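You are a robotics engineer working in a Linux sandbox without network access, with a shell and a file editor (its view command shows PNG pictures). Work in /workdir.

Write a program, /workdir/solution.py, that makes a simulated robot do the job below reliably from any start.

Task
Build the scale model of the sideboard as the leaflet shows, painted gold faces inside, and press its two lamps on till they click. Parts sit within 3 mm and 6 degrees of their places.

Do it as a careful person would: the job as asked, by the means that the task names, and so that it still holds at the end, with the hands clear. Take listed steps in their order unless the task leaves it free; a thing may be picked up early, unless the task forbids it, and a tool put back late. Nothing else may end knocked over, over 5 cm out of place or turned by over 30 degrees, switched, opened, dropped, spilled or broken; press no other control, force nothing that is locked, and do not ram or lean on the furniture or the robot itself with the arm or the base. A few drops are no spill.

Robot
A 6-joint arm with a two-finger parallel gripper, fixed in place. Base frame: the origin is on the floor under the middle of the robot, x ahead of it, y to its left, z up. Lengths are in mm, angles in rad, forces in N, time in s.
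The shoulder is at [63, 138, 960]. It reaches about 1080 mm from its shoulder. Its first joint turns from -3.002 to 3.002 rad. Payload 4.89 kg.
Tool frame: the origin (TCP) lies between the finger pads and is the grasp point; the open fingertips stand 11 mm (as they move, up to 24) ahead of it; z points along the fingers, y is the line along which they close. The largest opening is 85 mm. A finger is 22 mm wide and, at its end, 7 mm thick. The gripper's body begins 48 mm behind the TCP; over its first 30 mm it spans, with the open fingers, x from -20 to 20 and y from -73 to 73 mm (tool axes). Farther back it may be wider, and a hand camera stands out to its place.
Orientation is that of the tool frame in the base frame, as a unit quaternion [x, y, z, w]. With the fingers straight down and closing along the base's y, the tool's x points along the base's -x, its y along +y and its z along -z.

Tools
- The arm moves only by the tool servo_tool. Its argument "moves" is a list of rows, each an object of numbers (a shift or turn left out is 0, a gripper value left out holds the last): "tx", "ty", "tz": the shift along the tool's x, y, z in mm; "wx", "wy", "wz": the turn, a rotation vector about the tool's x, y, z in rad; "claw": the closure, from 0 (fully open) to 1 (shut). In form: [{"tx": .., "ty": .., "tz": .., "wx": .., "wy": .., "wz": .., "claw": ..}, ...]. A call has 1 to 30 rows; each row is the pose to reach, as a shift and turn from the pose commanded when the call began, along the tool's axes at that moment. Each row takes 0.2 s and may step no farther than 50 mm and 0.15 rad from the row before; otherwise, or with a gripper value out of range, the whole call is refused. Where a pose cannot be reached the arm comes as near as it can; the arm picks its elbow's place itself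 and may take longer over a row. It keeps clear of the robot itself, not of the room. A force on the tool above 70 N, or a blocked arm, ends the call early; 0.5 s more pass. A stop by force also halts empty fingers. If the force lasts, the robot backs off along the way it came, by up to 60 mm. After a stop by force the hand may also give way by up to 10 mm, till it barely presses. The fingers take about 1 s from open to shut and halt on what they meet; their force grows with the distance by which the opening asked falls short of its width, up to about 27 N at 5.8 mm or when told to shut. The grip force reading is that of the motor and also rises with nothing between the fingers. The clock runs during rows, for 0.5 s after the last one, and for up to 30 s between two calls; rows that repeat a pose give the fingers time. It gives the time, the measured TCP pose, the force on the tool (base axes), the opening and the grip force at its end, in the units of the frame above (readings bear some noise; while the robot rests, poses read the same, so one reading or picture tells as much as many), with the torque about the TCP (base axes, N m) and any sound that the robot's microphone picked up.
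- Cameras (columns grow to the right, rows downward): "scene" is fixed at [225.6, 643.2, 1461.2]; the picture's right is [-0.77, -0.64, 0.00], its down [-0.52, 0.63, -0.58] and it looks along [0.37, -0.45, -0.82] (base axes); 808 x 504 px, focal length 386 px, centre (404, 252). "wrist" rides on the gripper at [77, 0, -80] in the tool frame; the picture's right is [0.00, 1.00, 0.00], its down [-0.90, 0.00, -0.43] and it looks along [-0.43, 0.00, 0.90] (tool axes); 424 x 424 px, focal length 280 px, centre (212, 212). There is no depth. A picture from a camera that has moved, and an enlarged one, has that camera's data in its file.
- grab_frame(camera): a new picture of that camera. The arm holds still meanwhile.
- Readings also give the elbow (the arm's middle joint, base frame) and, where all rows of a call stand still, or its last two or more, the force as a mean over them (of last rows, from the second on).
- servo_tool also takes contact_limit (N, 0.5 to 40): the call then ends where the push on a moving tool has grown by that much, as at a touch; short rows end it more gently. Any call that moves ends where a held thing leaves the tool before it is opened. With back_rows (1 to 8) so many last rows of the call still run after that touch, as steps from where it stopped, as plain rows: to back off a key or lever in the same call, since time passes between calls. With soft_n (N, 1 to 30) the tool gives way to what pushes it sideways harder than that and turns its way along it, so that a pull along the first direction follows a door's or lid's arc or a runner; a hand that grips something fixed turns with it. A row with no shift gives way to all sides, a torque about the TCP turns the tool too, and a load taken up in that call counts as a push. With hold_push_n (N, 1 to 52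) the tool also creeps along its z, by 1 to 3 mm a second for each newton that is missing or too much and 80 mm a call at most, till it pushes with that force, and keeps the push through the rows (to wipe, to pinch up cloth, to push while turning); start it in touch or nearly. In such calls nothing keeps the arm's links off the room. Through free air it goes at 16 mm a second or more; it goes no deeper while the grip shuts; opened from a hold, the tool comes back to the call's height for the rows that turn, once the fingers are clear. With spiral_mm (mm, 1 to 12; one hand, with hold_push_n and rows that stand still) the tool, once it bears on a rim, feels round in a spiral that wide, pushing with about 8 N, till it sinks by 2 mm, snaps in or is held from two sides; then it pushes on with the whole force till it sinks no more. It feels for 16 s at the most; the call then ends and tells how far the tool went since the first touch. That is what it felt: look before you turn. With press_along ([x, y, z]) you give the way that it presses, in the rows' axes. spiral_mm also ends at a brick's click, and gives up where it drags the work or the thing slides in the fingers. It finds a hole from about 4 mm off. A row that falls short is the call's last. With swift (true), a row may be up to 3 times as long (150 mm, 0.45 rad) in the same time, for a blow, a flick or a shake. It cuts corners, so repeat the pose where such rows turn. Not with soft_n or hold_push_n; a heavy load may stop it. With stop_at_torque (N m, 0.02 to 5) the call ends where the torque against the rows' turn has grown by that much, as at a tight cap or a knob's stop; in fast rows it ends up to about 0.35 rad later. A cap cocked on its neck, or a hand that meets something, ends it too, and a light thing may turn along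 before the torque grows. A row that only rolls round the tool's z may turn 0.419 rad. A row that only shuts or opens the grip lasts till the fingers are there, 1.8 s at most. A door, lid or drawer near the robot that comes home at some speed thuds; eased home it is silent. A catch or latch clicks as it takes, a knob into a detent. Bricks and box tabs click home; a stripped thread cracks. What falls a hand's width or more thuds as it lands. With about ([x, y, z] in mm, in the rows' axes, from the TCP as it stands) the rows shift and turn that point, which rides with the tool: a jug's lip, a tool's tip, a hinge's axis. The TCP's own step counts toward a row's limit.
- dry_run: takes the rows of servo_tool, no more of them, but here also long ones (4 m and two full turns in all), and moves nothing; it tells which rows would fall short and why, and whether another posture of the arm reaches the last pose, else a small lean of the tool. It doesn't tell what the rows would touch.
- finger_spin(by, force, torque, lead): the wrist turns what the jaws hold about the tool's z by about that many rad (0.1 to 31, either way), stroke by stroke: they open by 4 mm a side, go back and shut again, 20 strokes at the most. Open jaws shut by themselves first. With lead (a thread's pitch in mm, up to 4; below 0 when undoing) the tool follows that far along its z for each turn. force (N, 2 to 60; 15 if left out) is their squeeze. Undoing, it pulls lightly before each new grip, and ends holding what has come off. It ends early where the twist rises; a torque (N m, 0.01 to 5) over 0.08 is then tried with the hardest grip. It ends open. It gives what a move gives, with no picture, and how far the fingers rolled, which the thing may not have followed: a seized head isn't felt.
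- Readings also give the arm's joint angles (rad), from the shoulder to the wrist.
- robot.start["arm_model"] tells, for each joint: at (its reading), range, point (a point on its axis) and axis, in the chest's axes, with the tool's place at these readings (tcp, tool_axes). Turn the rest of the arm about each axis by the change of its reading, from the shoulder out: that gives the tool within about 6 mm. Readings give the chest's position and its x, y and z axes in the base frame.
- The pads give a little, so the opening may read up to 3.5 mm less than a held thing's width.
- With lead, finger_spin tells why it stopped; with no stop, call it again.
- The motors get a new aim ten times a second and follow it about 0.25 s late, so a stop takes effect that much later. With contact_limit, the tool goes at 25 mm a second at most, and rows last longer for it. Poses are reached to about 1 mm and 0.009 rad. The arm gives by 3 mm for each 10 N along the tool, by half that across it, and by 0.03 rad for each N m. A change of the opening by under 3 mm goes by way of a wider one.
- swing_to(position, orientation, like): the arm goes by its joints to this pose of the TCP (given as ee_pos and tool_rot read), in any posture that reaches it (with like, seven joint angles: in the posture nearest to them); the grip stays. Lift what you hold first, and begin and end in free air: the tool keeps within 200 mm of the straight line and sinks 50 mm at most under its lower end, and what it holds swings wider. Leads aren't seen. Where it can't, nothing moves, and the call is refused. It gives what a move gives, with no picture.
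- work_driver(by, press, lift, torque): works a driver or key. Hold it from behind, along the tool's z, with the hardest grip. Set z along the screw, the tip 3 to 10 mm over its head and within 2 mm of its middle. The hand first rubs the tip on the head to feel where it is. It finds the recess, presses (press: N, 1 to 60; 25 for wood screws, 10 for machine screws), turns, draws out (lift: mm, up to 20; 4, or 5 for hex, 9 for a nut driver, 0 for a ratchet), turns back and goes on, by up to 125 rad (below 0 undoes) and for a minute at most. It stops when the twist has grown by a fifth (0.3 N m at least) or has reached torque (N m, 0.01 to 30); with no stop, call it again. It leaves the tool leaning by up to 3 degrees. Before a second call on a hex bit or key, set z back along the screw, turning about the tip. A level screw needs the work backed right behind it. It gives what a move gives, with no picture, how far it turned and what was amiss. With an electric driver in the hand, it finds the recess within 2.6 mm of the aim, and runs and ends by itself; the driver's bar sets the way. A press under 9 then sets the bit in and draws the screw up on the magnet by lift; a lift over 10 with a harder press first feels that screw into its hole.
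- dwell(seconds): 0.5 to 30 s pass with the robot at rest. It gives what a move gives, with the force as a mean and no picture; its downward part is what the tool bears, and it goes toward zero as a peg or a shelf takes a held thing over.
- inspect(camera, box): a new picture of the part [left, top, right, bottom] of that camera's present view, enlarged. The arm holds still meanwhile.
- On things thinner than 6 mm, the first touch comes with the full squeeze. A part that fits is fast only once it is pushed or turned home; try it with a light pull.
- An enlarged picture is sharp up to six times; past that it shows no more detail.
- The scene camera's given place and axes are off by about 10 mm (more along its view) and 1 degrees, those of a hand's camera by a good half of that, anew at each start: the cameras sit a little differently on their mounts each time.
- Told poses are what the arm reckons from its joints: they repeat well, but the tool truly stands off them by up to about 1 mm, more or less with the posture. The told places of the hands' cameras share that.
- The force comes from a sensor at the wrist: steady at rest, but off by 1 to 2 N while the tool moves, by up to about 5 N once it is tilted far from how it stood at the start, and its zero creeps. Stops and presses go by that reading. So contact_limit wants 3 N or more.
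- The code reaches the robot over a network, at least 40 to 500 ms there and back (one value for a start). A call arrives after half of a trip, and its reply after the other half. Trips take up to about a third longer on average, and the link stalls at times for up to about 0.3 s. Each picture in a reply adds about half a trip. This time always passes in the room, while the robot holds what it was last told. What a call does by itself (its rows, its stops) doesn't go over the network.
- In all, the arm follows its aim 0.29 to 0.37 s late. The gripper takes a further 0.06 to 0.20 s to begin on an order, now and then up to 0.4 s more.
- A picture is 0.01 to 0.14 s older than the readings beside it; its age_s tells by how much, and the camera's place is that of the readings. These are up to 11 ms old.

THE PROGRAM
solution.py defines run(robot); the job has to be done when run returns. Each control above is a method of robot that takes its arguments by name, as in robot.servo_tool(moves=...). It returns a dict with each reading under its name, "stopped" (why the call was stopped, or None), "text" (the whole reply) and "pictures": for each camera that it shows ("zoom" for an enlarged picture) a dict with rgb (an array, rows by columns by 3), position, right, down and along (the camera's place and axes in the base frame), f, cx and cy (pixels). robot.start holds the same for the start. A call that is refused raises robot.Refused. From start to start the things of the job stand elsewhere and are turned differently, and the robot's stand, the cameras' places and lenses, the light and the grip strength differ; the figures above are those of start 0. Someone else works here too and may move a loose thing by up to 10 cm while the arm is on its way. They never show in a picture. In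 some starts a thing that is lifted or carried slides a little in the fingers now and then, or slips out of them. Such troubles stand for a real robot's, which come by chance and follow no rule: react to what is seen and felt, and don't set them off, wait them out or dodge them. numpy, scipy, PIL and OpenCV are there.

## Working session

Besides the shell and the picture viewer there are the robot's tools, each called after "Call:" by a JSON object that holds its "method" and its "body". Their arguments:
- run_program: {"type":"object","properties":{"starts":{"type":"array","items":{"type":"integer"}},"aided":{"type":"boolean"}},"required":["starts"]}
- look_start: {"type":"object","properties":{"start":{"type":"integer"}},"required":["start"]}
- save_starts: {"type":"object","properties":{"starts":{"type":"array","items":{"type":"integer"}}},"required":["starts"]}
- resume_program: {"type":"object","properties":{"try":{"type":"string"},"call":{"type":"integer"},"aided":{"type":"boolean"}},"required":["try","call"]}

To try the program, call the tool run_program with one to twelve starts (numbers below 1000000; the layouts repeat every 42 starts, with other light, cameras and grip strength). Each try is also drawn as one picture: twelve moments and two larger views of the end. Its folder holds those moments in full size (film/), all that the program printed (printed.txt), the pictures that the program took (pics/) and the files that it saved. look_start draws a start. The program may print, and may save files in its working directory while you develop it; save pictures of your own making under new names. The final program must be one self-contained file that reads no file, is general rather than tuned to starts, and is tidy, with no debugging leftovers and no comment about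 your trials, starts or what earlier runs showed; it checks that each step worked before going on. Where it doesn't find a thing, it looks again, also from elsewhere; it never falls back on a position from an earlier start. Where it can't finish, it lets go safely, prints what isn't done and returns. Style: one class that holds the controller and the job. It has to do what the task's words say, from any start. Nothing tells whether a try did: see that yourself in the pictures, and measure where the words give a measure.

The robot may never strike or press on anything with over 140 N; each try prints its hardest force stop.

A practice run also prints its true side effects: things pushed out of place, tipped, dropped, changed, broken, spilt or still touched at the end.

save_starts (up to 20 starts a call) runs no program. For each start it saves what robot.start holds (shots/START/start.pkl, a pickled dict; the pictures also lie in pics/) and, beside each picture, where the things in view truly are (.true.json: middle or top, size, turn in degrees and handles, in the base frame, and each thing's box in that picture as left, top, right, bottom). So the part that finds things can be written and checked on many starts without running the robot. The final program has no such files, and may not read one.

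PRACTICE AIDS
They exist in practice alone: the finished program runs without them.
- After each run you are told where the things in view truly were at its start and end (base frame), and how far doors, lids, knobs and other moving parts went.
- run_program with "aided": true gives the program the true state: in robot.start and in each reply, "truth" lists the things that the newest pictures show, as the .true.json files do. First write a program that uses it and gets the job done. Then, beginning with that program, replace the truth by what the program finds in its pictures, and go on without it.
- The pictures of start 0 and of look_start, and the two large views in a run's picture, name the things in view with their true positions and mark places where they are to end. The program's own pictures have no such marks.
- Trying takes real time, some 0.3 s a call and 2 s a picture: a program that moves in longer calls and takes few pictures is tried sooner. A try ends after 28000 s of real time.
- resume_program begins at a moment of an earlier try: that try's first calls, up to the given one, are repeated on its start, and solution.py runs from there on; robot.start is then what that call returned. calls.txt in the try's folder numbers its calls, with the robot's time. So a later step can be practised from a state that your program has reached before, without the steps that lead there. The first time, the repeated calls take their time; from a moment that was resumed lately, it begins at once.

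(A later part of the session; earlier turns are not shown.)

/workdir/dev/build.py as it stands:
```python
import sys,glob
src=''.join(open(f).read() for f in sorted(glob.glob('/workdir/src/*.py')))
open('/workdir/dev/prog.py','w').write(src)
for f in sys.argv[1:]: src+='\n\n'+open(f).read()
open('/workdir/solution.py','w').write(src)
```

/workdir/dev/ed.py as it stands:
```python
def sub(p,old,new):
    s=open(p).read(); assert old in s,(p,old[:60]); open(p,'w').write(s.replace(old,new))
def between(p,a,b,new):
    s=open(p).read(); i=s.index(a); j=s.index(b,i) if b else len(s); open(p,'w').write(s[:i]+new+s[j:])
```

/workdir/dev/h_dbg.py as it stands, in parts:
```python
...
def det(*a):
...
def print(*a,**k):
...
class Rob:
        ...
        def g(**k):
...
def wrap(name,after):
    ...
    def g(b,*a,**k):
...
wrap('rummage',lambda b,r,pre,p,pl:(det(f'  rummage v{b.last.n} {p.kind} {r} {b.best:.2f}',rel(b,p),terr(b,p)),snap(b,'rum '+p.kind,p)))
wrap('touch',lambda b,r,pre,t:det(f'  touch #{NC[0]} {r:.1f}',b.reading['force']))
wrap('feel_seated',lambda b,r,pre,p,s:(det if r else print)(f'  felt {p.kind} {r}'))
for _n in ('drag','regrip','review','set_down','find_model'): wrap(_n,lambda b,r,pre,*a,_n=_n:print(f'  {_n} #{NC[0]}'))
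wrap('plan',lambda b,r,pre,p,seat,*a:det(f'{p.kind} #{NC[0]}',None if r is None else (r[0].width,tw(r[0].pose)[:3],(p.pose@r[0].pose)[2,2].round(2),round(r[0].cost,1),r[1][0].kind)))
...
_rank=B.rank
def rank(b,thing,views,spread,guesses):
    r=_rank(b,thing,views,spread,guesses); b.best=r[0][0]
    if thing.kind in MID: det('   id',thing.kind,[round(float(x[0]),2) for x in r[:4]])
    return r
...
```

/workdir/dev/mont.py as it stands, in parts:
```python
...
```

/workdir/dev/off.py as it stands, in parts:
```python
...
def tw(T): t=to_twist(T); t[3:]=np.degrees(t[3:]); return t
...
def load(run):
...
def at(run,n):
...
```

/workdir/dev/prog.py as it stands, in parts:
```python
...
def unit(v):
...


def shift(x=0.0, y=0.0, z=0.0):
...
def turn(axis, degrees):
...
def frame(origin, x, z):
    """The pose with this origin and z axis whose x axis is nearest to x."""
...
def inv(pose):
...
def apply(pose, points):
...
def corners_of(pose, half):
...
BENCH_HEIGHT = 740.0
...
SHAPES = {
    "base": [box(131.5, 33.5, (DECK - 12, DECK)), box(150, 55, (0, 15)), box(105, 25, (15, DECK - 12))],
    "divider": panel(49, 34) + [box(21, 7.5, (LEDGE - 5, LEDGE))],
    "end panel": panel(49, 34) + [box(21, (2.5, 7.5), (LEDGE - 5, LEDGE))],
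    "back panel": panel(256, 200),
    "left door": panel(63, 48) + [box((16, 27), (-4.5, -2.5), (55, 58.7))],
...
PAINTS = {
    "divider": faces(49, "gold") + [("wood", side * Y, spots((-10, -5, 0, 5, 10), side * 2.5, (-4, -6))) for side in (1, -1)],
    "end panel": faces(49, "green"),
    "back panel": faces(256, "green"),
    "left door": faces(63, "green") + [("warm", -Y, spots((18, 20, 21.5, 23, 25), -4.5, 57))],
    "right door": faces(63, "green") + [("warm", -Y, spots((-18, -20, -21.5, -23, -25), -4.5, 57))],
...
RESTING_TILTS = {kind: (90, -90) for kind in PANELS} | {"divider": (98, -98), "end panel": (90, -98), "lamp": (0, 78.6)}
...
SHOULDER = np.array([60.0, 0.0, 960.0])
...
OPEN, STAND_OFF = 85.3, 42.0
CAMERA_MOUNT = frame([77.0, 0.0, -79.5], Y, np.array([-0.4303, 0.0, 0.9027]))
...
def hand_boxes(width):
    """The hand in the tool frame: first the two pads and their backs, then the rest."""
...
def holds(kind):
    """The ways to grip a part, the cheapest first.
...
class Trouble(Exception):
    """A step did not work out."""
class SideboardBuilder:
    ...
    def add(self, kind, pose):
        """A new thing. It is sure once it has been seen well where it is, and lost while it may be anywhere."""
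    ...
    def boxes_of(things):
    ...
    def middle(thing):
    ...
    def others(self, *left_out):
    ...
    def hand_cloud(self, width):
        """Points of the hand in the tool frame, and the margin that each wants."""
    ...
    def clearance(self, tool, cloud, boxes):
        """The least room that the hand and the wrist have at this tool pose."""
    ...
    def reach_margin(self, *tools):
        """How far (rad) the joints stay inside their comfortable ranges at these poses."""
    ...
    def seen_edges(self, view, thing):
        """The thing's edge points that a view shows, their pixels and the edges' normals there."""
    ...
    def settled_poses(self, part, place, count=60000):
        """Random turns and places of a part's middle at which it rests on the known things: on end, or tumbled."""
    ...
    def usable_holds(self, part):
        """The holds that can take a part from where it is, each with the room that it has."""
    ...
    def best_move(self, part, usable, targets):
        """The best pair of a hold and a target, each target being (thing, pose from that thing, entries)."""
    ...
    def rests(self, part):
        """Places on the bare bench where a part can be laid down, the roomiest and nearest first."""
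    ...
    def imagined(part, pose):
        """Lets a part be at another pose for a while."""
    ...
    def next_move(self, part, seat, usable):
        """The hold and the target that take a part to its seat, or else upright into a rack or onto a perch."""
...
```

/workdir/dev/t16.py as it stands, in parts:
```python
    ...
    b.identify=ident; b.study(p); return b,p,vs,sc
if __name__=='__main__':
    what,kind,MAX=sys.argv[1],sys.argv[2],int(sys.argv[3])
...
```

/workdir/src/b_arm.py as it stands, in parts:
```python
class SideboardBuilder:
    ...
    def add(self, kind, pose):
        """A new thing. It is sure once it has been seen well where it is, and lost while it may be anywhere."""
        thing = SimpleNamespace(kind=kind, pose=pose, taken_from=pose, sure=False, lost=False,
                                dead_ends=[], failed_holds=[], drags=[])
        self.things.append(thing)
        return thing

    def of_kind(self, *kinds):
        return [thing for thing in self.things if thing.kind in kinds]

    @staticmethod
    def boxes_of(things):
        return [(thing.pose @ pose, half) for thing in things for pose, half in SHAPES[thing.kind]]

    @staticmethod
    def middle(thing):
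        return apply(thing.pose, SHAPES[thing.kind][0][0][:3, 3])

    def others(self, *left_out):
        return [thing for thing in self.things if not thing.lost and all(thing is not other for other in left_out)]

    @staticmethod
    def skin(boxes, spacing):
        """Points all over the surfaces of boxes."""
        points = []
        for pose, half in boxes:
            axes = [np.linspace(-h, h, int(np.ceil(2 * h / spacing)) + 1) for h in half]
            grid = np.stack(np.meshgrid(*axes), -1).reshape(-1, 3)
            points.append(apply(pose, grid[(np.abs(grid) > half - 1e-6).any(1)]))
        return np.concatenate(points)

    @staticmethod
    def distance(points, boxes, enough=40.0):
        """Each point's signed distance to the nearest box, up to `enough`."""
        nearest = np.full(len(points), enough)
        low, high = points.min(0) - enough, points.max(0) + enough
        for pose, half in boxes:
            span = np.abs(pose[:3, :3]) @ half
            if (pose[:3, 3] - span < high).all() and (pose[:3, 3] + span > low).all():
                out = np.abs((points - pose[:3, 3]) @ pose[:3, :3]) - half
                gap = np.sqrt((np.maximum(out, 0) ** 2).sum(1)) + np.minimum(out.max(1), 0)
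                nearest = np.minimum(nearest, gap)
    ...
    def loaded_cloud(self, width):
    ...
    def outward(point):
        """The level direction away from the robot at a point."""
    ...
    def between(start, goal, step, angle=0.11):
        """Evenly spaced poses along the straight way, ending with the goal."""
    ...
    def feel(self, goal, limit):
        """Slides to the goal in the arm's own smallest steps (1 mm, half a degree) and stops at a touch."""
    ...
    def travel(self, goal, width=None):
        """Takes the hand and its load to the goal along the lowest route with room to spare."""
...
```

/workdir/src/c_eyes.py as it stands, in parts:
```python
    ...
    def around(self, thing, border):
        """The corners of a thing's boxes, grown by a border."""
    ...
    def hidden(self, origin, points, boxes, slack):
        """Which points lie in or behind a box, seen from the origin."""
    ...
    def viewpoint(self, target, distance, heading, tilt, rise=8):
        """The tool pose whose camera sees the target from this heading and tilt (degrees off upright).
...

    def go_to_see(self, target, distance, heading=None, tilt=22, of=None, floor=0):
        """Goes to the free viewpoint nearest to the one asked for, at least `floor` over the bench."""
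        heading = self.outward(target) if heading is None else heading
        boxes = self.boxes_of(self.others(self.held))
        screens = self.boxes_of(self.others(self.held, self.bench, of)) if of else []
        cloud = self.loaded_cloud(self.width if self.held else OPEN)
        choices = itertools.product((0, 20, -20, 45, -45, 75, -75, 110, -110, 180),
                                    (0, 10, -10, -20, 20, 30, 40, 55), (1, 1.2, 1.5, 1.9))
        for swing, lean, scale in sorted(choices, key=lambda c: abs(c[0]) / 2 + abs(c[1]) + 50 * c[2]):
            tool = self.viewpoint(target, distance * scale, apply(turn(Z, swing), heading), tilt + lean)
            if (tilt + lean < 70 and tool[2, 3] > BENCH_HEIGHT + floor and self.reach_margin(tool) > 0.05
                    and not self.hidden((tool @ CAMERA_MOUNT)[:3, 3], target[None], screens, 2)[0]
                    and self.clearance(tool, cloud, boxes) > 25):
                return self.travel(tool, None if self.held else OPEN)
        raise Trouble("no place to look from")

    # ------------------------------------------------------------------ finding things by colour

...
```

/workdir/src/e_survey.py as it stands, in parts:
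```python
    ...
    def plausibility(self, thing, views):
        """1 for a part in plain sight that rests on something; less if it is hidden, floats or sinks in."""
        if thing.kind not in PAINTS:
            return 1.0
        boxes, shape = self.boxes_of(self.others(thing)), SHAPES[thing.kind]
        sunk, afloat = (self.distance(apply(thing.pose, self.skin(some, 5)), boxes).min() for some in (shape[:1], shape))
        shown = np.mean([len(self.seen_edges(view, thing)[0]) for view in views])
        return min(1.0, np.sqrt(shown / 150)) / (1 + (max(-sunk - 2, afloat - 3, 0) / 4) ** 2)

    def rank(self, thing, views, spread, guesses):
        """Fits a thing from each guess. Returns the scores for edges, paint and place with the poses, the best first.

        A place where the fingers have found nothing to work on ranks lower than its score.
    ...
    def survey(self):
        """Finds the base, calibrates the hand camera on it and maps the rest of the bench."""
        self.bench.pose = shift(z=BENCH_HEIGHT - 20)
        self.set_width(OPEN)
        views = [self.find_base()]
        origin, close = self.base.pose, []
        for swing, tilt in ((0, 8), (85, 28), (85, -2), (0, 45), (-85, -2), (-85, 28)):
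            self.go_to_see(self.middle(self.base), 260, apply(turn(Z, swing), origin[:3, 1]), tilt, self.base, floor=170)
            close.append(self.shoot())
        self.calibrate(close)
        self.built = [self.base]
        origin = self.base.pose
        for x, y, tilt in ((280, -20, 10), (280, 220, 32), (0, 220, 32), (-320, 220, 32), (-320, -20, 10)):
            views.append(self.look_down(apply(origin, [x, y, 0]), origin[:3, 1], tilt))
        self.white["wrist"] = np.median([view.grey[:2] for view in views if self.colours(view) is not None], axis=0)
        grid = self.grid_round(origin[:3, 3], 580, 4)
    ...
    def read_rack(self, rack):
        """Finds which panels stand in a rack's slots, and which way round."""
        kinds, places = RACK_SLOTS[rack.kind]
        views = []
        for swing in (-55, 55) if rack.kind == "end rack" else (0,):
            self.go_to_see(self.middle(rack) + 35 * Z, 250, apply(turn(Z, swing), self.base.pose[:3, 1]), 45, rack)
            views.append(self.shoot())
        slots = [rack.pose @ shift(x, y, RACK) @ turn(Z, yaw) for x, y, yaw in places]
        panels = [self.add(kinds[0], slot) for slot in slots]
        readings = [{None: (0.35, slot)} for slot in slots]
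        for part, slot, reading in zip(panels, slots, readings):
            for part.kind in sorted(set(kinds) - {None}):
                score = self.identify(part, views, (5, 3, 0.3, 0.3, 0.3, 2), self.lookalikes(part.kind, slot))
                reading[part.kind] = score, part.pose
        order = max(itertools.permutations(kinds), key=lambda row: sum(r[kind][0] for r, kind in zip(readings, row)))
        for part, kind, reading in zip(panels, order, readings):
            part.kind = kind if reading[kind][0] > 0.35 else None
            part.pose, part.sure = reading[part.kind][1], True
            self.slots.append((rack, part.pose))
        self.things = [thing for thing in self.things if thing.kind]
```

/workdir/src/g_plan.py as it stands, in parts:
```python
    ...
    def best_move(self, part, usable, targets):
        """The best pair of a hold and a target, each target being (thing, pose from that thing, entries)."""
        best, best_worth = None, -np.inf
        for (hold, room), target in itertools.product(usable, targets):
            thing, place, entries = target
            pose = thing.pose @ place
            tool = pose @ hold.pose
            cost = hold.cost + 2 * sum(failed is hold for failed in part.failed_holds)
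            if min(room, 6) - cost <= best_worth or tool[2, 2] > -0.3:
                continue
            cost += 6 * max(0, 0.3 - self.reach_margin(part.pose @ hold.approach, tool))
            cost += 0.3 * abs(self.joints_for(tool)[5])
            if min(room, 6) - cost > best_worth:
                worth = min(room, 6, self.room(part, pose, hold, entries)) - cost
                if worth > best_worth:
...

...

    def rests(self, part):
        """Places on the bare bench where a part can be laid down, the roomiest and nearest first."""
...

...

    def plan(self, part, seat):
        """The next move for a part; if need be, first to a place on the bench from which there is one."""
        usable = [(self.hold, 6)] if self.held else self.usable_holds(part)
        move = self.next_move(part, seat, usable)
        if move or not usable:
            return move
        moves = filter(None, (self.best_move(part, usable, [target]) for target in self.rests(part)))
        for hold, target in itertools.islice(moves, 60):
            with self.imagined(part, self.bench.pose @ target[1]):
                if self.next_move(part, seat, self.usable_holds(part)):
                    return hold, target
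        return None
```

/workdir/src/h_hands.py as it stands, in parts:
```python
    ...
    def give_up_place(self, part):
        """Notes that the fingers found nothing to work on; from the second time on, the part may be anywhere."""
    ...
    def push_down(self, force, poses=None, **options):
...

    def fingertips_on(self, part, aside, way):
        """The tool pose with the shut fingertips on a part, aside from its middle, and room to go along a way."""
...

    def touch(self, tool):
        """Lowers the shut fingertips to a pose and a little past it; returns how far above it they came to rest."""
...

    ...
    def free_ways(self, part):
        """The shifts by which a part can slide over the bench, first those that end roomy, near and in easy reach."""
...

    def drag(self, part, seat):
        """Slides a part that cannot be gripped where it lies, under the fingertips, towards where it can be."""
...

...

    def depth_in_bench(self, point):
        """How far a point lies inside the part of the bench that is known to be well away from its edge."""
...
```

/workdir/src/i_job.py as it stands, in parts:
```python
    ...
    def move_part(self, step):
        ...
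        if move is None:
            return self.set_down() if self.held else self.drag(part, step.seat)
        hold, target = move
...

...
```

```bash
cd /workdir; sed -n '/LOST #93/,$p' runs/032_start52/detail.txt | grep -v -E "^ (id|base)" | cut -c1-130 | head -60; python3 dev/mont.py /tmp/m.png 4 0.5 $(ls runs/032_start52/v0[4-7]*study* | head -8)
```

```text
 LOST #93 end panel w5 at [125. 84. 111.]
the end panel slipped out of the fingers; trying again
 rummage v39 end panel True 0.75 [169.2 86.1 8.2 117.6 81.2] true-est [-0.7 -1.9 0.4] tilt 82/81
 study v41 end panel True 0.78 [169. 86.3 8.5 117.4 81.3] true-est [-0.8 -1.6 0.3] tilt 82/81
end panel #107 None
end panel #107 None
end panel #107 None
end panel #107 None
end panel #107 None
end panel #107 None
end panel #107 None
end panel #107 None
 touch #109 -0.4 [0.7, 0.5, 0.6]
 drag #112
 study v43 end panel True 0.78 [169.6 86.1 8.4 116.8 81.3] true-est [-0.7 -1.6 0.7] tilt 81/81
end panel #117 None
end panel #117 None
end panel #117 None
end panel #117 None
end panel #117 None
 touch #119 -0.4 [1.1, -0.3, 0.2]
 drag #122
 study v45 end panel True 0.78 [170.3 85.1 7.5 115.5 79.3] true-est [-1.2 -1.5 0.7] tilt 79/79
end panel #127 None
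end panel #127 None
end panel #127 None
end panel #127 None
 touch #129 -0.5 [1.0, -0.3, 0.6]
 drag #132
 study v47 end panel True 0.79 [170.1 86.1 9.5 116. 83.5] true-est [-1.2 -1.6 -0.2] tilt 83/84
end panel #137 None
end panel #137 None
end panel #137 None
end panel #137 None
end panel #137 None
 touch #139 0.5 [1.3, -0.1, 0.2]
 drag #142
 study v49 end panel True 0.77 [170.1 86.3 9.4 116. 83.5] true-est [-1.4 -1.6 -0.1] tilt 83/84
end panel #147 None
end panel #147 None
 touch #149 0.1 [1.6, 0.5, 0.7]
 drag #152
 study v51 end panel True 0.78 [170.7 85.6 7.9 115.3 80.7] true-est [-0.9 -0.8 0.1] tilt 80/81
end panel #157 None
the fingers cannot get at the end panel; trying again
 study v53 end panel True 0.77 [170.7 85.7 8. 115.3 80.6] true-est [-1. -0.8 0.1] tilt 80/81
end panel #164 None
the fingers cannot get at the end panel; trying again
 rummage v57 end panel True 0.74 [170.5 85.6 7.3 115.6 79.8] true-est [-1.1 -1.1 0.1] tilt 80/80
 study v59 end panel True 0.75 [170.7 85.6 8.4 115.4 80.5] true-est [-0.8 -0.3 0.1] tilt 80/81
end panel #179 None
end panel #179 None
 touch #181 -0.7 [1.6, -0.3, 0.4]
 drag #184
 study v61 end panel True 0.80 [170.7 85.8 8.9 115.6 82.1] true-est [-0.8 -0.5 0.1] tilt 82/82
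end panel #189 None
the fingers cannot get at the end panel; trying again
 rummage v65 end panel True 0.74 [170.5 86. 7.9 115.8 81.4] true-est [-1.2 -1.1 0.1] tilt 82/81
 study v67 end panel True 0.79 [170.4 85.9 8.6 115.7 82.1] true-est [-1. -0.8 -0.2] tilt 82/82
end panel #204 None
```

View /tmp/m.png

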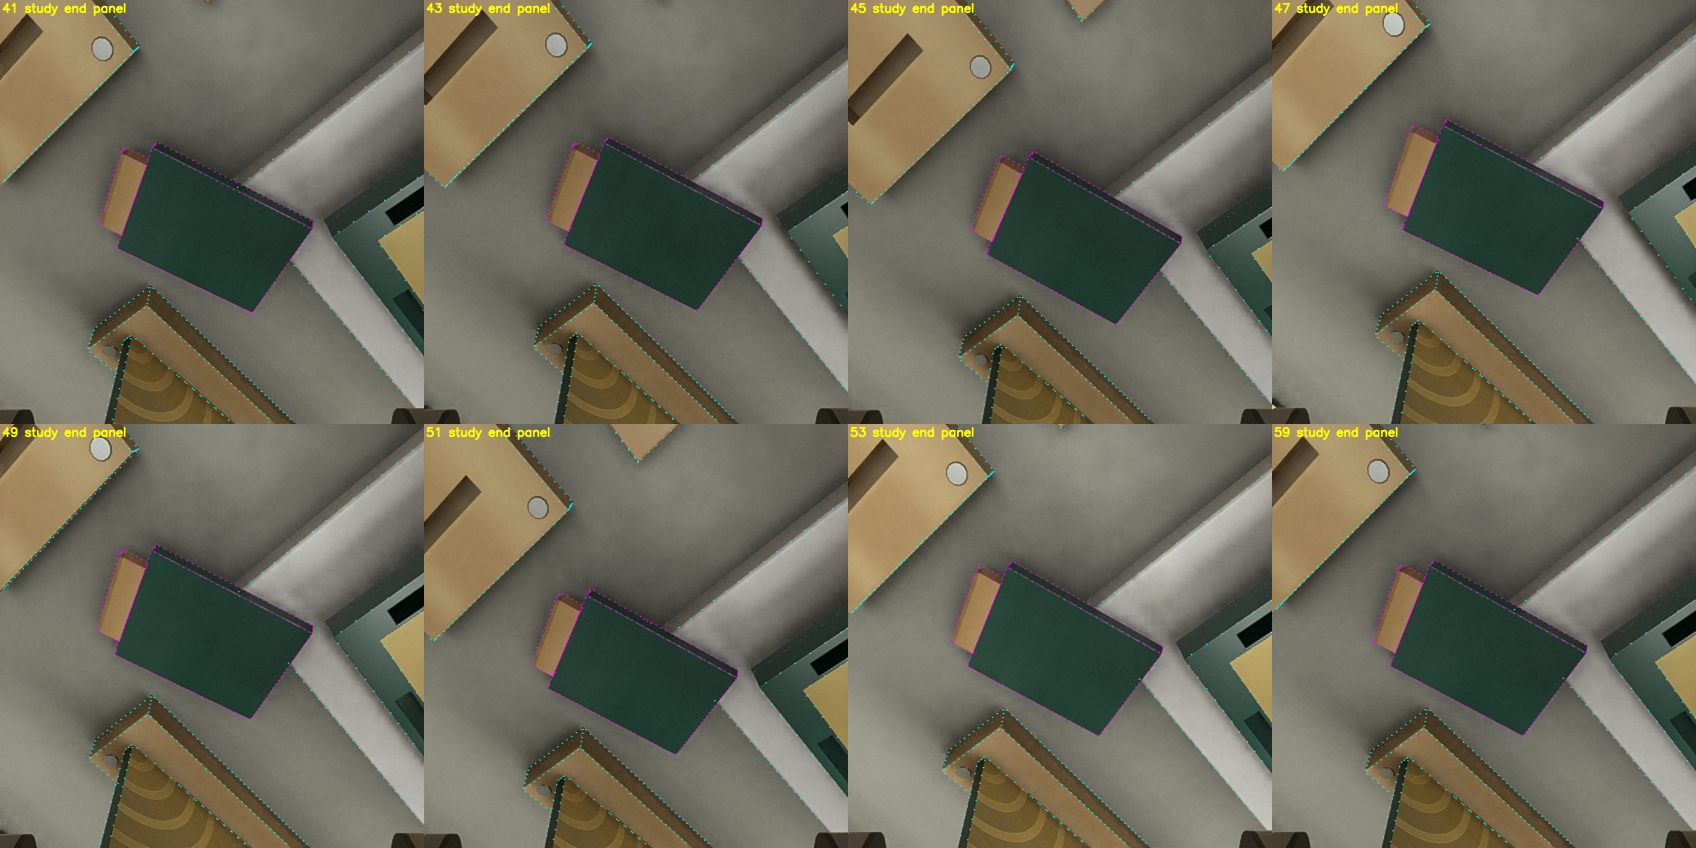

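```bash
cd /workdir; python3 dev/build.py; cat > /tmp/t.py <<'E'
import sys,time; sys.path.insert(0,'/workdir/dev')
from off import *
b,v=at('032_start52',42)
p=[s.part for s in b.steps if s.part and not s.done][0]; seat=[s.seat for s in b.steps if s.part is p][0]
print(tw(inv(b.base.pose)@p.pose), (inv(b.base.pose)@p.pose).round(2))
us=b.usable_holds(p); print(len(us),[(h.width,round(r,1)) for h,r in us][:20])
# why
from collections import Counter
c=Counter(); best=[]
boxes=b.boxes_of(b.others(p,b.bench))
for h in holds(p.kind):
    tool=p.pose@h.approach
    if tool[2,2]>=-0.45: c['dir']+=1; continue
    low=min((apply(tool,b.hand_cloud(w)[0])[:,2]-b.hand_cloud(w)[1]).min() for w in (h.width,h.opening))-b.bench.pose[2,3]
    rm=b.reach_margin(tool)
    cl={t.kind:round(min(b.clearance(tool@shift(z=-z),b.hand_cloud(h.opening),b.boxes_of([t])) for z in (0,13,25,42)),1) for t in b.others(p,b.bench)}
    k=min(cl,key=cl.get); best.append((min(low,cl[k]),h.width,round(low,1),k,cl[k],round(rm,2),round(h.cost,1),tool[2,2].round(2)))
for r in sorted(best,reverse=True)[:16]: print(r[1:])
E
python3 /tmp/t.py
```

```text
[173.5  94.1   8.5 -62.1 -75.7 103. ] [[ -0.5  -0.   -0.9 173.5]
 [  0.9  -0.3  -0.4  94.1]
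 [ -0.2  -1.    0.1   8.5]
 [  0.    0.    0.    1. ]]
10 [(72.0, np.float64(4.6)), (72.0, np.float64(4.6)), (72.0, np.float64(1.6)), (72.0, np.float64(1.6)), (72.0, np.float64(1.9)), (72.0, np.float64(1.9)), (72.0, np.float64(4.8)), (72.0, np.float64(4.8)), (72.0, np.float64(2.8)), (72.0, np.float64(2.8))]
(72.0, np.float64(4.2), 'end rack', np.float64(4.8), np.float64(0.66), 8.4, np.float64(-0.99))
(72.0, np.float64(4.2), 'end rack', np.float64(4.8), np.float64(0.65), 8.4, np.float64(-0.99))
(72.0, np.float64(4.2), 'end rack', np.float64(2.8), np.float64(0.51), 9.7, np.float64(-0.92))
(72.0, np.float64(4.2), 'end rack', np.float64(2.8), np.float64(0.51), 9.7, np.float64(-0.92))
(72.0, np.float64(1.6), 'end rack', np.float64(1.6), np.float64(0.36), 7.4, np.float64(-0.96))
(72.0, np.float64(1.6), 'end rack', np.float64(1.6), np.float64(0.36), 7.4, np.float64(-0.96))
(72.0, np.float64(1.6), 'end rack', np.float64(4.6), np.float64(0.66), 7.0, np.float64(-0.99))
(72.0, np.float64(1.6), 'end rack', np.float64(4.6), np.float64(0.65), 7.0, np.float64(-0.99))
(72.0, np.float64(1.6), 'base', np.float64(2.2), np.float64(0.51), 8.3, np.float64(-0.92))
(72.0, np.float64(1.6), 'base', np.float64(2.2), np.float64(0.51), 8.3, np.float64(-0.92))
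(72.0, np.float64(4.2), 'back panel', np.float64(0.2), np.float64(-0.3), 8.4, np.float64(-0.86))
(72.0, np.float64(4.2), 'back panel', np.float64(0.2), np.float64(-0.3), 8.4, np.float64(-0.86))
(72.0, np.float64(-1.1), 'end rack', np.float64(1.5), np.float64(0.37), 6.0, np.float64(-0.96))
(72.0, np.float64(-1.1), 'end rack', np.float64(1.5), np.float64(0.37), 6.0, np.float64(-0.96))
(72.0, np.float64(-1.3), 'end rack', np.float64(4.1), np.float64(0.66), 5.5, np.float64(-0.99))
(72.0, np.float64(-1.3), 'end rack', np.float64(4.1), np.float64(0.65), 5.5, np.float64(-0.99))
```

```bash
cd /workdir; cat > /tmp/t.py <<'E'
import sys,time; sys.path.insert(0,'/workdir/dev')
from off import *
b,v=at('032_start52',42)
p=[s.part for s in b.steps if s.part and not s.done][0]; seat=[s.seat for s in b.steps if s.part is p][0]
us=b.usable_holds(p)
print(len(b.bare_spots), np.array([apply(inv(b.base.pose),s)[:2] for s in b.bare_spots]).round().astype(int).tolist())
T=list(b.rests(p)); print(len(T)); n=0
t=time.time()
for target in T:
    m=b.best_move(p,us,[target])
    if m:
        n+=1
        pose=b.bench.pose@target[1]
        with b.imagined(p,pose):
            u=b.usable_holds(p); nm=b.next_move(p,seat,u)
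        if n<14 or nm: print(n,apply(inv(b.base.pose),pose[:3,3]).round(),pose[:3,2].round(1),len(u),sum(h.width<60 for h,_ in u),nm and nm[1][0].kind)
        if n>70: break
print(n,time.time()-t)
E
python3 /tmp/t.py | cut -c1-1500 | head -50
```

```text
209 [[498, -141], [520, -118], [453, -141], [475, -118], [498, -96], [520, -73], [543, -50], [407, -141], [430, -118], [452, -96], [475, -73], [498, -51], [520, -28], [543, -5], [452, -51], [475, -28], [498, -5], [520, 17], [543, 40], [452, -5], [475, 17], [498, 40], [520, 63], [543, 85], [452, 40], [475, 63], [498, 85], [520, 108], [543, 131], [452, 85], [475, 108], [498, 131], [520, 153], [543, 176], [565, 198], [588, 221], [452, 130], [475, 153], [498, 176], [520, 198], [543, 221], [565, 244], [430, 153], [452, 176], [475, 198], [498, 221], [520, 244], [543, 266], [407, 176], [430, 198], [452, 221], [475, 244], [497, 266], [520, 289], [384, 198], [407, 221], [430, 244], [452, 266], [475, 289], [497, 312], [362, 221], [384, 244], [407, 266], [430, 289], [452, 311], [475, 334], [339, 244], [362, 266], [384, 289], [407, 311], [430, 334], [452, 357], [339, 289], [362, 311], [384, 334], [407, 357], [430, 379], [-272, -96], [-249, -74], [-226, -51], [-294, -74], [-272, -51], [-407, -142], [-385, -119], [-362, -96], [-339, -74], [-317, -51], [-453, -142], [-430, -119], [-407, -96], [-385, -74], [-362, -51], [-498, -142], [-475, -119], [-453, -96], [-430, -74], [-407, -51], [-543, -142], [-520, -119], [-498, -97], [-475, -74], [-453, -51], [-430, -29], [-181, 221], [-159, 243], [-543, -97], [-521, -74], [-498, -51], [-475, -29], [-453, -6], [-227, 220], [-204, 243], [-181, 266], [-543, -51], [-521, -29], [-498, -6], [-475, 17], [-272, 220], [-249, 243], [-227, 266], [-204, 288], [
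316
0 0.39579272270202637
```

```bash
cd /workdir; for s in 50 51; do sed -n '/LOST #19/,$p' runs/032_start$s/detail.txt | grep -v -E "^ (base)" | cut -c1-130 | head -24; done; python3 dev/mont.py /tmp/m.png 4 0.5 $(ls runs/032_start50/v0[67]*{rum,studyback}* | sort | head -4) $(ls runs/032_start51/v0[67]*{rum,studyback}* | sort | head -4)
```

```text
 LOST #195 back panel w5 at [-1. 36. 68.]
the back panel slipped out of the fingers; trying again
 id back panel [0.26, 0.23, 0.2, 0.2]
 id back panel [0.29, 0.25, 0.24, 0.24]
 rummage v65 back panel True 0.29 [-12. 179.4 2.9 -3.6 39.2] true-est [ 17.4 -137.4 -76.9] tilt 20/39
 id back panel [0.21, 0.21, 0.2, 0.19]
 id back panel [0.22, 0.22, 0.21, 0.2]
 study v67 back panel False 0.22 [-10.7 177.6 10.6 -3.9 34.7] true-est [ 17.6 -135. -71.6] tilt 20/35
 id back panel [0.41, 0.31, 0.29, 0.25]
 id back panel [0.41, 0.41, 0.35, 0.31]
 rummage v71 back panel True 0.41 [-36.3 48.2 25.8 179.4 19.5] true-est [-33.1 -0.6 -0.3] tilt 20/20
 id back panel [0.19, 0.14, 0.14, 0.14]
 id back panel [0.19, 0.19, 0.19, 0.19]
 study v73 back panel False 0.19 [-20.2 53.4 27.6 0.1 25.2] true-est [16.1 -2.6 0.9] tilt 20/25
 id back panel [0.22, 0.19, 0.19, 0.19]
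 id back panel [0.23, 0.22, 0.22, 0.2]
 rummage v77 back panel True 0.23 [-18.7 -29.3 74.3 -180. 85.6] true-est [-15.4 -28.9 40.9] tilt 20/86
no place to look from; trying again
no place to look from; trying again
no place to look from; trying again
no place to look from; trying again
no place to look from; trying again
no place to look from; trying again
no place to look from; trying again
 LOST #190 back panel w5 at [-0. 35. 69.]
the back panel slipped out of the fingers; trying again
 id back panel [0.47, 0.45, 0.33, 0.32]
 id back panel [0.47, 0.46, 0.45, 0.45]
 rummage v65 back panel True 0.47 [-12.5 42.8 25.4 180. 14.6] true-est [-8.4 -1. 0.7] tilt 15/15
 id back panel [0.17, 0.17, 0.17, 0.17]
 id back panel [0.17, 0.17, 0.17, 0.17]
 study v67 back panel False 0.17 [-1.3 45. 16.9 179.4 12.9] true-est [1.9 0.1 9.6] tilt 15/13
 id back panel [0.4, 0.37, 0.33, 0.32]
 id back panel [0.47, 0.47, 0.4, 0.39]
 rummage v71 back panel True 0.47 [-20.9 43.2 25. 179.9 14.2] true-est [-16.7 -0.5 1.3] tilt 15/14
 id back panel [0.17, 0.16, 0.14, 0.14]
 id back panel [0.17, 0.17, 0.17, 0.17]
 study v73 back panel False 0.17 [-22.2 44.5 34.1 -179.8 19.] true-est [-18. 1.4 -6.9] tilt 15/19
 id back panel [0.33, 0.32, 0.3, 0.29]
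 id back panel [0.34, 0.33, 0.33, 0.33]
 rummage v77 back panel True 0.34 [25.1 44.4 18.1 180. 15.5] true-est [29.5 -1.7 7.9] tilt 15/15
 id back panel [0.17, 0.17, 0.15, 0.15]
 id back panel [0.18, 0.18, 0.18, 0.18]
 study v79 back panel False 0.18 [ 40.1 51.9 17.4 -179.4 19.5] true-est [45.3 2.5 9.7] tilt 15/20
 id back panel [0.25, 0.21, 0.21, 0.21]
 id back panel [0.25, 0.25, 0.24, 0.24]
 rummage v83 back panel True 0.25 [ 9.3 31.6 83.6 0.1 103.6] true-est [-13.3 -32.5 -24.] tilt 15/104
no place to look from; trying again
```

View /tmp/m.png

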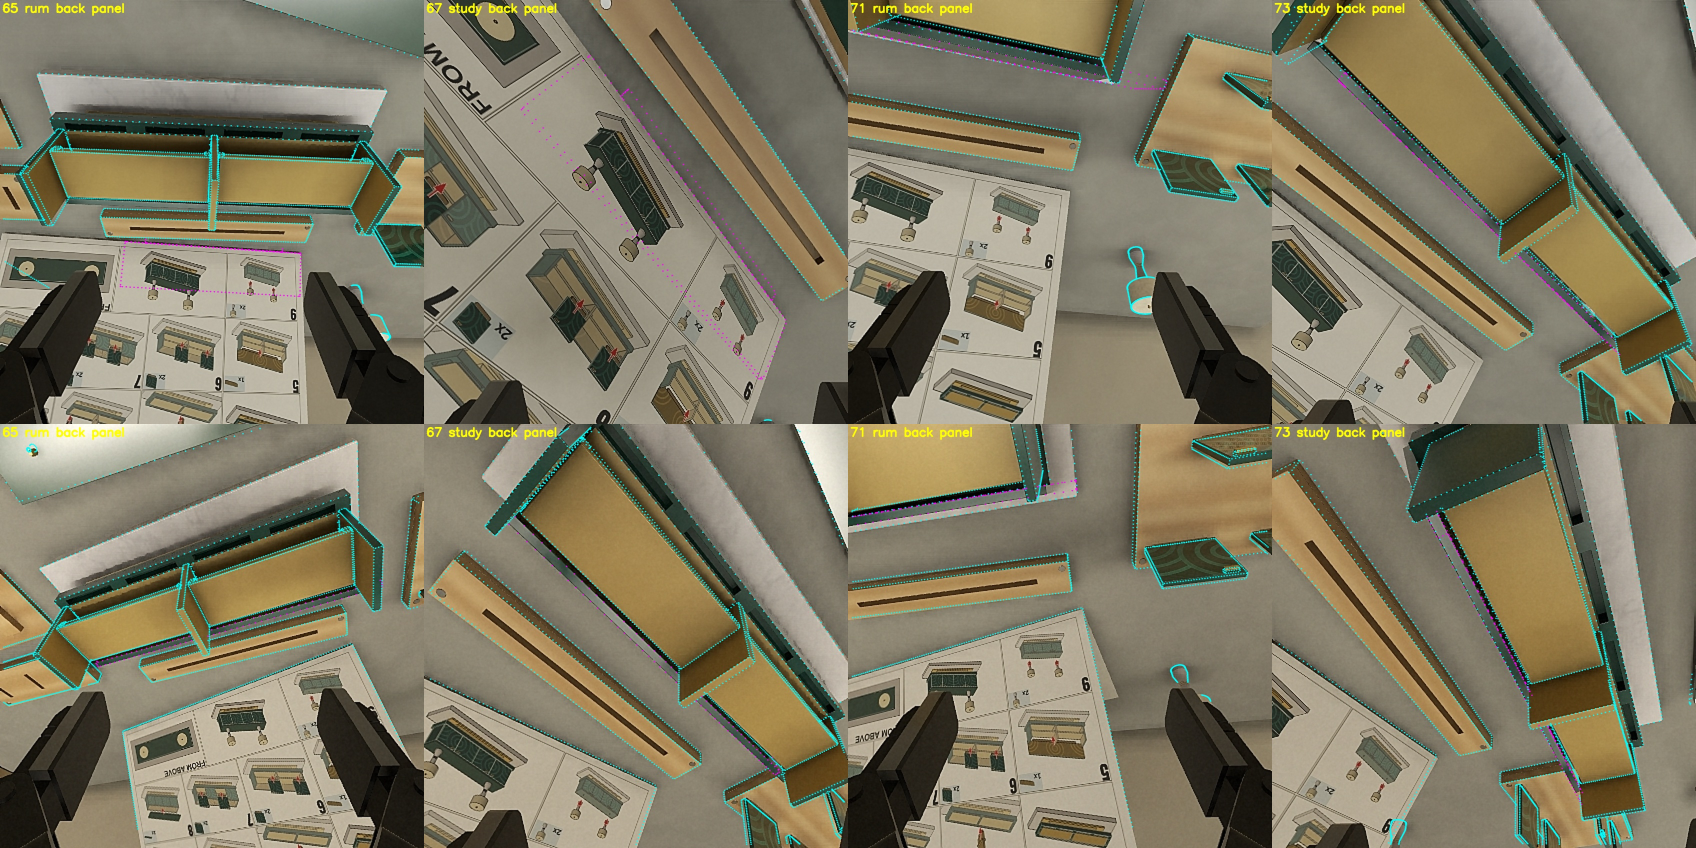

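```bash
cd /workdir
cat > /tmp/e.py <<'E'
import sys; sys.path.insert(0,'dev')
from ed import *
sub('src/g_plan.py','''        """The best pair of a hold and a target, each target being (thing, pose from that thing, entries)."""''','''        """The best pair of a hold and a target, each target being (thing, pose from that thing, entries).

        Over the bench a part may be let go a little high, where the fingertips touch first.
        """''')
sub('src/g_plan.py','''            pose = thing.pose @ place
''','''            pose = shift(z=5 * (thing is self.bench)) @ thing.pose @ place
''')
E
python3 /tmp/e.py; python3 dev/build.py
cat > dev/t18.py <<'E'
# Monte Carlo: is there a plan for a part dropped near its way?  t18.py kind count run...
import sys,re,time,pickle; sys.path.insert(0,'/workdir/dev')
from off import *
from collections import Counter
def states(run,kind):
    L=load(run)['log']; seen=set()
    for l in L:
        st=l['state']
        if st['held'] and st['things'][st['held'][0]][0].endswith(kind) and st['held'][0] not in seen:
            seen.add(st['held'][0]); yield l['n']
def samples(run,kind,count):
    for n in list(states(run,kind)):
        b,v=at(run,n); p=b.held; b.held=None; step=[s for s in b.steps if s.part is p][0]
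        a,e=b.middle(p),apply(b.base.pose@step.seat,SHAPES[p.kind][0][0][:3,3]); rng=np.random.default_rng(n)
        for i in range(count):
            place=a+(e-a)*np.clip(rng.uniform(-0.1,1.15),0,1)+rng.normal(0,30,3)
            T,M=b.settled_poses(p,place,3000); k=np.argsort(np.linalg.norm(M[:,:2]-place[:2],axis=1))[:30]
            k=k[k>=(375 if p.kind not in ('lamp','top','shelf') else 0)]
            if not len(k): continue
            k=k[M[k,2]<M[k,2].min()+4]; k=rng.choice(k)
            p.pose=frame(M[k],T[k,:,0],T[k,:,2])@shift(*-SHAPES[p.kind][0][0][:3,3])
            if p.kind=='shelf' and p.pose[2,2]<0: p.pose=p.pose@shift(z=5)@turn(X,180)
            if p.kind=='top' and p.pose[2,2]<0: continue
            if p.kind=='lamp' and abs(p.pose[2,2])<0.9: p.pose=frame(p.pose[:3,3],Z,p.pose[:3,2])
            yield b,p,step,n
if __name__=='__main__':
    kind,count=sys.argv[1],int(sys.argv[2]); c=Counter(); bad=[]; t0=time.time()
    for run in sys.argv[3:]:
        for b,p,step,n in samples(run,kind,count):
            m=b.plan(p,step.seat); us=b.usable_holds(p)
            r=('nohold' if not us else 'none') if m is None else m[1][0].kind
            c[r]+=1
            if m is None: bad.append((run,n,p.pose)); R=inv(b.base.pose)@p.pose; print(r,apply(inv(b.base.pose),b.middle(p)).round(),'up',R[2,:3].round(2),flush=True)
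    print(kind,dict(c),'%.0fs'%(time.time()-t0)); pickle.dump(bad,open(f'/tmp/bad_{kind.replace(" ","")}.pkl','wb'))
E
R="029_start46 029_start47 029_start48 029_start49"
(python3 dev/t18.py door 3 $R > /tmp/a.txt & python3 dev/t18.py 'end panel' 5 $R > /tmp/b.txt; wait; cat /tmp/a.txt /tmp/b.txt)
```

```text
nohold [-106.  -54.   39.] up [-0.2 -0.5 -0.9]
nohold [ 53. -15.  86.] up [-0.  1. -0.]
nohold [ 59.  23. 101.] up [-0.4 -0.9 -0.1]
none [-86.  18.  89.] up [-0.   1.   0.1]
none [-85. -88.  14.] up [-0.3  0.9  0.1]
none [43. 46. 46.] up [1.  0.3 0. ]
none [-115.  -61.   31.] up [-0.   0.7  0.7]
nohold [50. 36. 61.] up [ 0.8 -0.1  0.6]
nohold [ 46.  11. 106.] up [ 0.  -0.7 -0.7]
nohold [-12. -23.  92.] up [-0.   1.   0.1]
nohold [82. 45. 47.] up [ 1.   0.1 -0. ]
nohold [71.  9. 95.] up [-0.2  1.  -0.1]
door {'bench': 24, 'nohold': 8, 'door rack': 9, 'none': 4, 'base': 3} 479s
nohold [124.  67.  21.] up [-0.7 -0.7 -0.1]
end panel {'bench': 24, 'base': 9, 'end rack': 6, 'nohold': 1} 189s
```

```bash
cd /workdir; cat > /tmp/e.py <<'E'
import sys; sys.path.insert(0,'dev')
from ed import *
between('src/c_eyes.py','    def go_to_see','    # ------------------------------------------------------------------ finding things by colour','''    def exposure(self, part, eye):
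        """How well a part's faces show from a point, from 0 to 1."""
        points = apply(part.pose, np.concatenate([marks for _, _, marks in PAINTS[part.kind]]))
        normals = np.concatenate([[part.pose[:3, :3] @ normal] * len(marks) for _, normal, marks in PAINTS[part.kind]])
        facing = np.clip(2 * (unit(eye - points) * normals).sum(1), 0, 1)
        return min(1.0, 3.7 * np.mean(facing * ~self.hidden(eye, points, self.boxes_of(self.others(part)), 2)))

    def go_to_see(self, target, distance, heading=None, tilt=22, part=None, floor=0):
        """Goes to the free viewpoint nearest to the one asked for that shows a part well, if one is given.

        The hand stays at least `floor` over the bench.
        """
        heading = self.outward(target) if heading is None else heading
        boxes = self.boxes_of(self.others(self.held))
        cloud = self.loaded_cloud(self.width if self.held else OPEN)
        choices = [(abs(swing) / 2 + abs(lean) + 50 * scale, swing, tilt + lean, distance * scale)
                   for swing in (0, 20, -20, 45, -45, 75, -75, 110, -110, 180)
                   for lean in (0, 10, -10, -20, 20, 30, 40, 55) for scale in (1, 1.2, 1.5, 1.9) if tilt + lean < 70]
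        best, least = None, np.inf
        for cost, swing, slant, way in sorted(choices, key=lambda choice: choice[0]):
            if cost >= least:
                break
            tool = self.viewpoint(target, way, apply(turn(Z, swing), heading), slant)
            if tool[2, 3] > BENCH_HEIGHT + floor and self.reach_margin(tool) > 0.05:
                cost += 150 * (1 - self.exposure(part, (tool @ CAMERA_MOUNT)[:3, 3])) if part else 0
                if cost < least and self.clearance(tool, cloud, boxes) > 25:
                    best, least = tool, cost
        if best is None:
            raise Trouble("no place to look from")
        self.travel(best, None if self.held else OPEN)

''')
sub('src/e_survey.py','tilt, self.base, floor=170)','tilt, floor=170)')
sub('src/e_survey.py','self.base.pose[:3, 1]), 45, rack)','self.base.pose[:3, 1]), 45)')
between('src/e_survey.py','        boxes, shape = self.boxes_of(self.others(thing))','    def rank','''        boxes, shape = self.boxes_of(self.others(thing)), SHAPES[thing.kind]
        core = self.skin([(shape[0][0], shape[0][1] - 2.5)], 2.5)
        sunk = 2.5 - self.distance(apply(thing.pose, core), boxes, 5.0).min()
        afloat = self.distance(apply(thing.pose, self.skin(shape, 5)), boxes).min()
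        shown = np.mean([len(self.seen_edges(view, thing)[0]) for view in views])
        return min(1.0, np.sqrt(shown / 150)) / (1 + max((sunk - 2) / 2.5, (afloat - 3) / 4, 0) ** 2)

''')
between('src/g_plan.py','    def rests','    @staticmethod','''    def rests(self, part, sides):
        """Places on the bare bench where a part can be laid down on these sides, the roomiest and nearest first."""
        places, skin = np.array(self.bare_spots), self.skin(SHAPES[part.kind], 6)
        boxes = self.boxes_of(self.others(part, self.bench))
        stretch = np.abs(np.linalg.norm((places - SHOULDER)[:, :2], axis=1) - 600)
        costs = (0.1 * np.linalg.norm(places - self.middle(part), axis=1) + 0.3 * np.maximum(stretch - 120, 0)
                 - self.distance(places + 10 * Z, boxes, 90.0) - np.minimum(list(map(self.depth_in_bench, places)), 20))
        for spot, yaw, side in itertools.product(places[np.argsort(costs)[:90:6]], range(0, 360, 30), sides):
            rest = side @ inv(SHAPES[part.kind][0][0])
            pose = shift(*spot - apply(rest, skin)[:, 2].min() * Z) @ turn(Z, yaw) @ rest
            if self.distance(apply(pose, skin), boxes).min() > 20:
                yield self.bench, inv(self.bench.pose) @ pose, [inv(pose) @ shift(z=12) @ pose]

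''')
between('src/g_plan.py','    def plan(',None,'''    def plan(self, part, seat):
        """The next move for a part; if need be, first to a place on the bench from which there is one.

        A part that leans on something is else just lifted into the open and left to settle there.
        """
        def moves(sides):
            return filter(None, (self.best_move(part, usable, [target]) for target in self.rests(part, sides)))

        usable = [(self.hold, 6)] if self.held else self.usable_holds(part)
        move = self.next_move(part, seat, usable)
        if move or not usable:
            return move
        spins = (0, 45, 90, 135) if part.kind == "lamp" else (0,)
        sides = [turn(X, tilt) @ turn(Z, spin) for tilt in RESTING_TILTS.get(part.kind, (0,)) for spin in spins]
        for hold, target in itertools.islice(moves(sides), 60):
            with self.imagined(part, self.bench.pose @ target[1]):
                if self.next_move(part, seat, self.usable_holds(part)):
                    return hold, target
        if self.distance(self.around(part, 0), self.boxes_of(self.others(part, self.bench))).min() < 20:
            return next(moves([shift(*-part.pose[:3, 3]) @ part.pose]), None)
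        return None

''')
between('src/h_hands.py','    def drag(','    def depth_in_bench','''    def fingertips_behind(self, part, way):
        """The tool pose with the shut fingertips just behind a part, and room to push it along a way."""
        axes = frame(self.middle(part), way, Z)
        x, y, z = apply(inv(axes) @ part.pose, self.skin(SHAPES[part.kind], 2.5)).T
        rear = x[abs(y) < 8].min()
        heights = z[(abs(y) < 8) & (x < rear + 4)]
        boxes, own, cloud = self.boxes_of(self.others(part)), self.boxes_of([part]), self.hand_cloud(0)
        levels = np.arange(heights.min() + 1.2, heights.max() - 2, max(1.5, np.ptp(heights) / 4))
        for tool, level in itertools.product(self.tip_poses(axes[:3, 3], way), levels):
            tool = shift(*(rear - 10) * unit(way) + level * Z) @ tool
            for _ in range(8):
                if self.clearance(tool, cloud, own) < 2.5:
                    tool = shift(*-2.5 * unit(way)) @ tool
            probes = [tool, shift(z=40) @ tool] + self.between(tool, shift(*way) @ tool, 12)[::-1]
            if (all(self.clearance(probe, cloud, boxes) > 1 for probe in probes) and self.reach_margin(*probes) > 0
                    and min(self.clearance(shift(z=rise) @ tool, cloud, own) for rise in (0, 8, 20)) > 2):
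                return tool
        return None

    def shove(self, part, way):
        """Pushes a part along a way with the fingertips behind it; tells whether there was room for them."""
        tool = self.fingertips_behind(part, way)
        if tool is None:
            return False
        self.travel(shift(z=40) @ tool, 0)
        if not self.feel(tool, 4) or self.tool[2, 3] < tool[2, 3] + 2:
            self.feel(shift(*way) @ self.tool, 4)
            part.pose = shift(*(self.tool - tool)[:2, 3] * 0.85) @ part.pose
            self.feel(shift(*-4 * unit(way)) @ self.tool, 6)
        return True

    def drag(self, part, way):
        """Draws a part along a way under the fingertips, which slip on it; tells whether there was room for them."""
        tool = self.fingertips_on(part, -way / 5, way)
        if tool is None:
            return False
        if abs(self.touch(tool)) > 4:
            self.give_up_place(part)
            raise Trouble(f"the {part.kind} does not lie as it seemed to")
        self.push_down(6)
        self.push_down(6, self.between(self.tool, shift(*way) @ self.tool, 3))
        part.pose = shift(*0.5 * way) @ part.pose
        return True

    def nudge(self, part, seat):
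        """Slides a part that cannot be gripped where it lies towards where it can be."""
        @functools.cache
        def helps(index):
            with self.imagined(part, shift(*ways[index]) @ part.pose):
                return self.plan(part, seat) is not None

        start, part.sure = self.middle(part), False
        in_vain = [way for place, way in part.nudges if np.linalg.norm(place - start) < 5]
        ways = [way for way in self.free_ways(part) if all(unit(way) @ tried < 0.85 for tried in in_vain)][:72:3]
        for choosy, (slide, longest) in itertools.product((True, False), ((self.shove, 70), (self.drag, 45))):
            for index, way in enumerate(ways):
                if helps(index) == choosy and slide(part, unit(way) * min(np.linalg.norm(way) + 5, longest)):
                    part.nudges.append((start, unit(way)))
                    return self.feel(shift(z=30) @ self.tool, 15)
        self.give_up_place(part)
        raise Trouble(f"the fingers cannot get at the {part.kind}")

''')
between('src/h_hands.py','    def fingertips_on','    def touch','''    @staticmethod
    def tip_poses(point, heading):
        """Tool poses with the shut fingertips' lowest edge on a point, square to a heading, the most upright first."""
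        pads = np.concatenate([corners_of(*pad) for pad in hand_boxes(0)[:2]])
        leans = [(0, 0)] + list(itertools.product((15, 28, 40, 50), range(0, 360, 30)))
        for (lean, side), roll in itertools.product(leans, range(0, 360, 90)):
            tool = frame(np.zeros(3), heading, -Z) @ turn(apply(turn(Z, side), Y), lean) @ turn(Z, roll)
            tips = apply(tool, pads)
            yield shift(*point - tips[tips[:, 2] < tips[:, 2].min() + 0.1].mean(0)) @ tool

    def fingertips_on(self, part, aside, way):
        """The tool pose with the shut fingertips on a part, aside from its middle, and room to go along a way."""
        skin = apply(part.pose, self.skin(SHAPES[part.kind], 3))
        point = self.middle(part) + aside
        point[2] = skin[np.linalg.norm(skin[:, :2] - point[:2], axis=1) < 13, 2].max()
        boxes, cloud = self.boxes_of(self.others(part)), self.hand_cloud(0)
        headings = (apply(turn(Z, yaw), self.outward(point)) for yaw in range(0, 90, 15))
        for tool in itertools.chain(*zip(*(self.tip_poses(point, heading) for heading in headings))):
            tools = [tool, shift(z=40) @ tool, shift(*way) @ tool]
            if self.reach_margin(*tools) > 0 and all(self.clearance(probe, cloud, boxes) > 2 for probe in tools):
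                return tool
        return None

''')
sub('src/b_arm.py','drags=[]','nudges=[]')
sub('src/i_job.py','self.drag(part, step.seat)','self.nudge(part, step.seat)')
sub('dev/h_dbg.py',"for _n in ('drag','regrip'","for _n in ('nudge','regrip'")
sub('dev/h_dbg.py',"wrap('touch',","for _n in ('shove','drag'): wrap(_n,lambda b,r,pre,p,w,_n=_n:r and det(f'  {_n}',b.base.pose[:3,:3].T@w,'tool z',b.tool[2,2].round(2)))\nwrap('touch',")
E
python3 /tmp/e.py; python3 dev/build.py; grep -n "go_to_see" src/*.py | cut -c1-170
```

```text
src/c_eyes.py:96:    def go_to_see(self, target, distance, heading=None, tilt=22, part=None, floor=0):
src/e_survey.py:100:        self.go_to_see(target, 435 / np.cos(np.radians(tilt)), heading, tilt, floor=320)
src/e_survey.py:129:            self.go_to_see(self.middle(self.base), 260, apply(turn(Z, swing), origin[:3, 1]), tilt, floor=170)
src/e_survey.py:158:            self.go_to_see(self.middle(rack) + 35 * Z, 250, apply(turn(Z, swing), self.base.pose[:3, 1]), 45)
src/f_find.py:8:            self.go_to_see(target, 170 + half_length, apply(turn(Z, swing), self.base.pose[:3, 1]), tilt, part)
src/f_find.py:102:                self.go_to_see(place, floor + 110, apply(turn(Z, swing), self.outward(place)), tilt, floor=floor)
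src/f_find.py:152:        self.go_to_see(self.middle(self.base), 330, self.base.pose[:3, 1], 20, floor=200)
src/i_job.py:18:        self.go_to_see(self.middle(part), 170 + SHAPES[part.kind][0][1][0], heading, 42, part)
src/i_job.py:100:                self.go_to_see(apply(self.base.pose, [0, -60, 0]), 420, tilt=20, floor=300)
```

```bash
cd /workdir; python3 - <<'E'
import sys; sys.path.insert(0,'dev')
from ed import *
sub('src/h_hands.py','itertools.chain(*zip(*(self.tip_poses(point, heading) for heading in headings)))','itertools.chain.from_iterable(zip(*(self.tip_poses(point, heading) for heading in headings)))')
E
python3 dev/build.py; cat > dev/t19.py <<'E'
# what happens to the poses for which t18 found no plan
import sys,time,pickle; sys.path.insert(0,'/workdir/dev')
from off import *
def dry(b,log):
    def go(goal,*a,**k): b.tool=goal
    b.travel=go; b.feel=go; b.push_down=lambda *a,**k:None
    def touch(t): b.tool=t; return 0
    b.touch=touch
    for n in ('shove','drag'):
        def f(p,w,n=n,g=getattr(b,n)):
            r=g(p,w)
            if r: log.append((n,(b.base.pose[:3,:3].T@w)[:2].round().tolist(),round(b.tool[2,2],2)))
            return r
        setattr(b,n,f)
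if __name__=='__main__':
  for run,n,pose in pickle.load(open(f'/tmp/bad_{sys.argv[1]}.pkl','rb'))[slice(*eval(sys.argv[2]))]:
    b,v=at(run,n); p=b.held; b.held=None; step=[s for s in b.steps if s.part is p][0]; p.pose=pose; log=[]; dry(b,log); t=time.time()
    print(apply(inv(b.base.pose),b.middle(p)).round(),'up',(inv(b.base.pose)@p.pose)[2,:3].round(1),end=' ')
    for i in range(3):
        m=b.plan(p,step.seat)
        if m: log.append((m[0].width,m[1][0].kind)); break
        try: b.nudge(p,step.seat)
        except Trouble as e: log.append('STUCK'); break
    print(log,'%.0fs'%(time.time()-t),flush=True)
E
(python3 dev/t19.py door 0,None,2 > /tmp/a.txt & (python3 dev/t19.py door 1,None,2; python3 dev/t19.py endpanel 0,None) > /tmp/b.txt; wait; cat /tmp/a.txt /tmp/b.txt)
```

```text
Still running in the background as job /tmp/bash_jobs.1000/3042d5ad1a41 (pid 22646).
```

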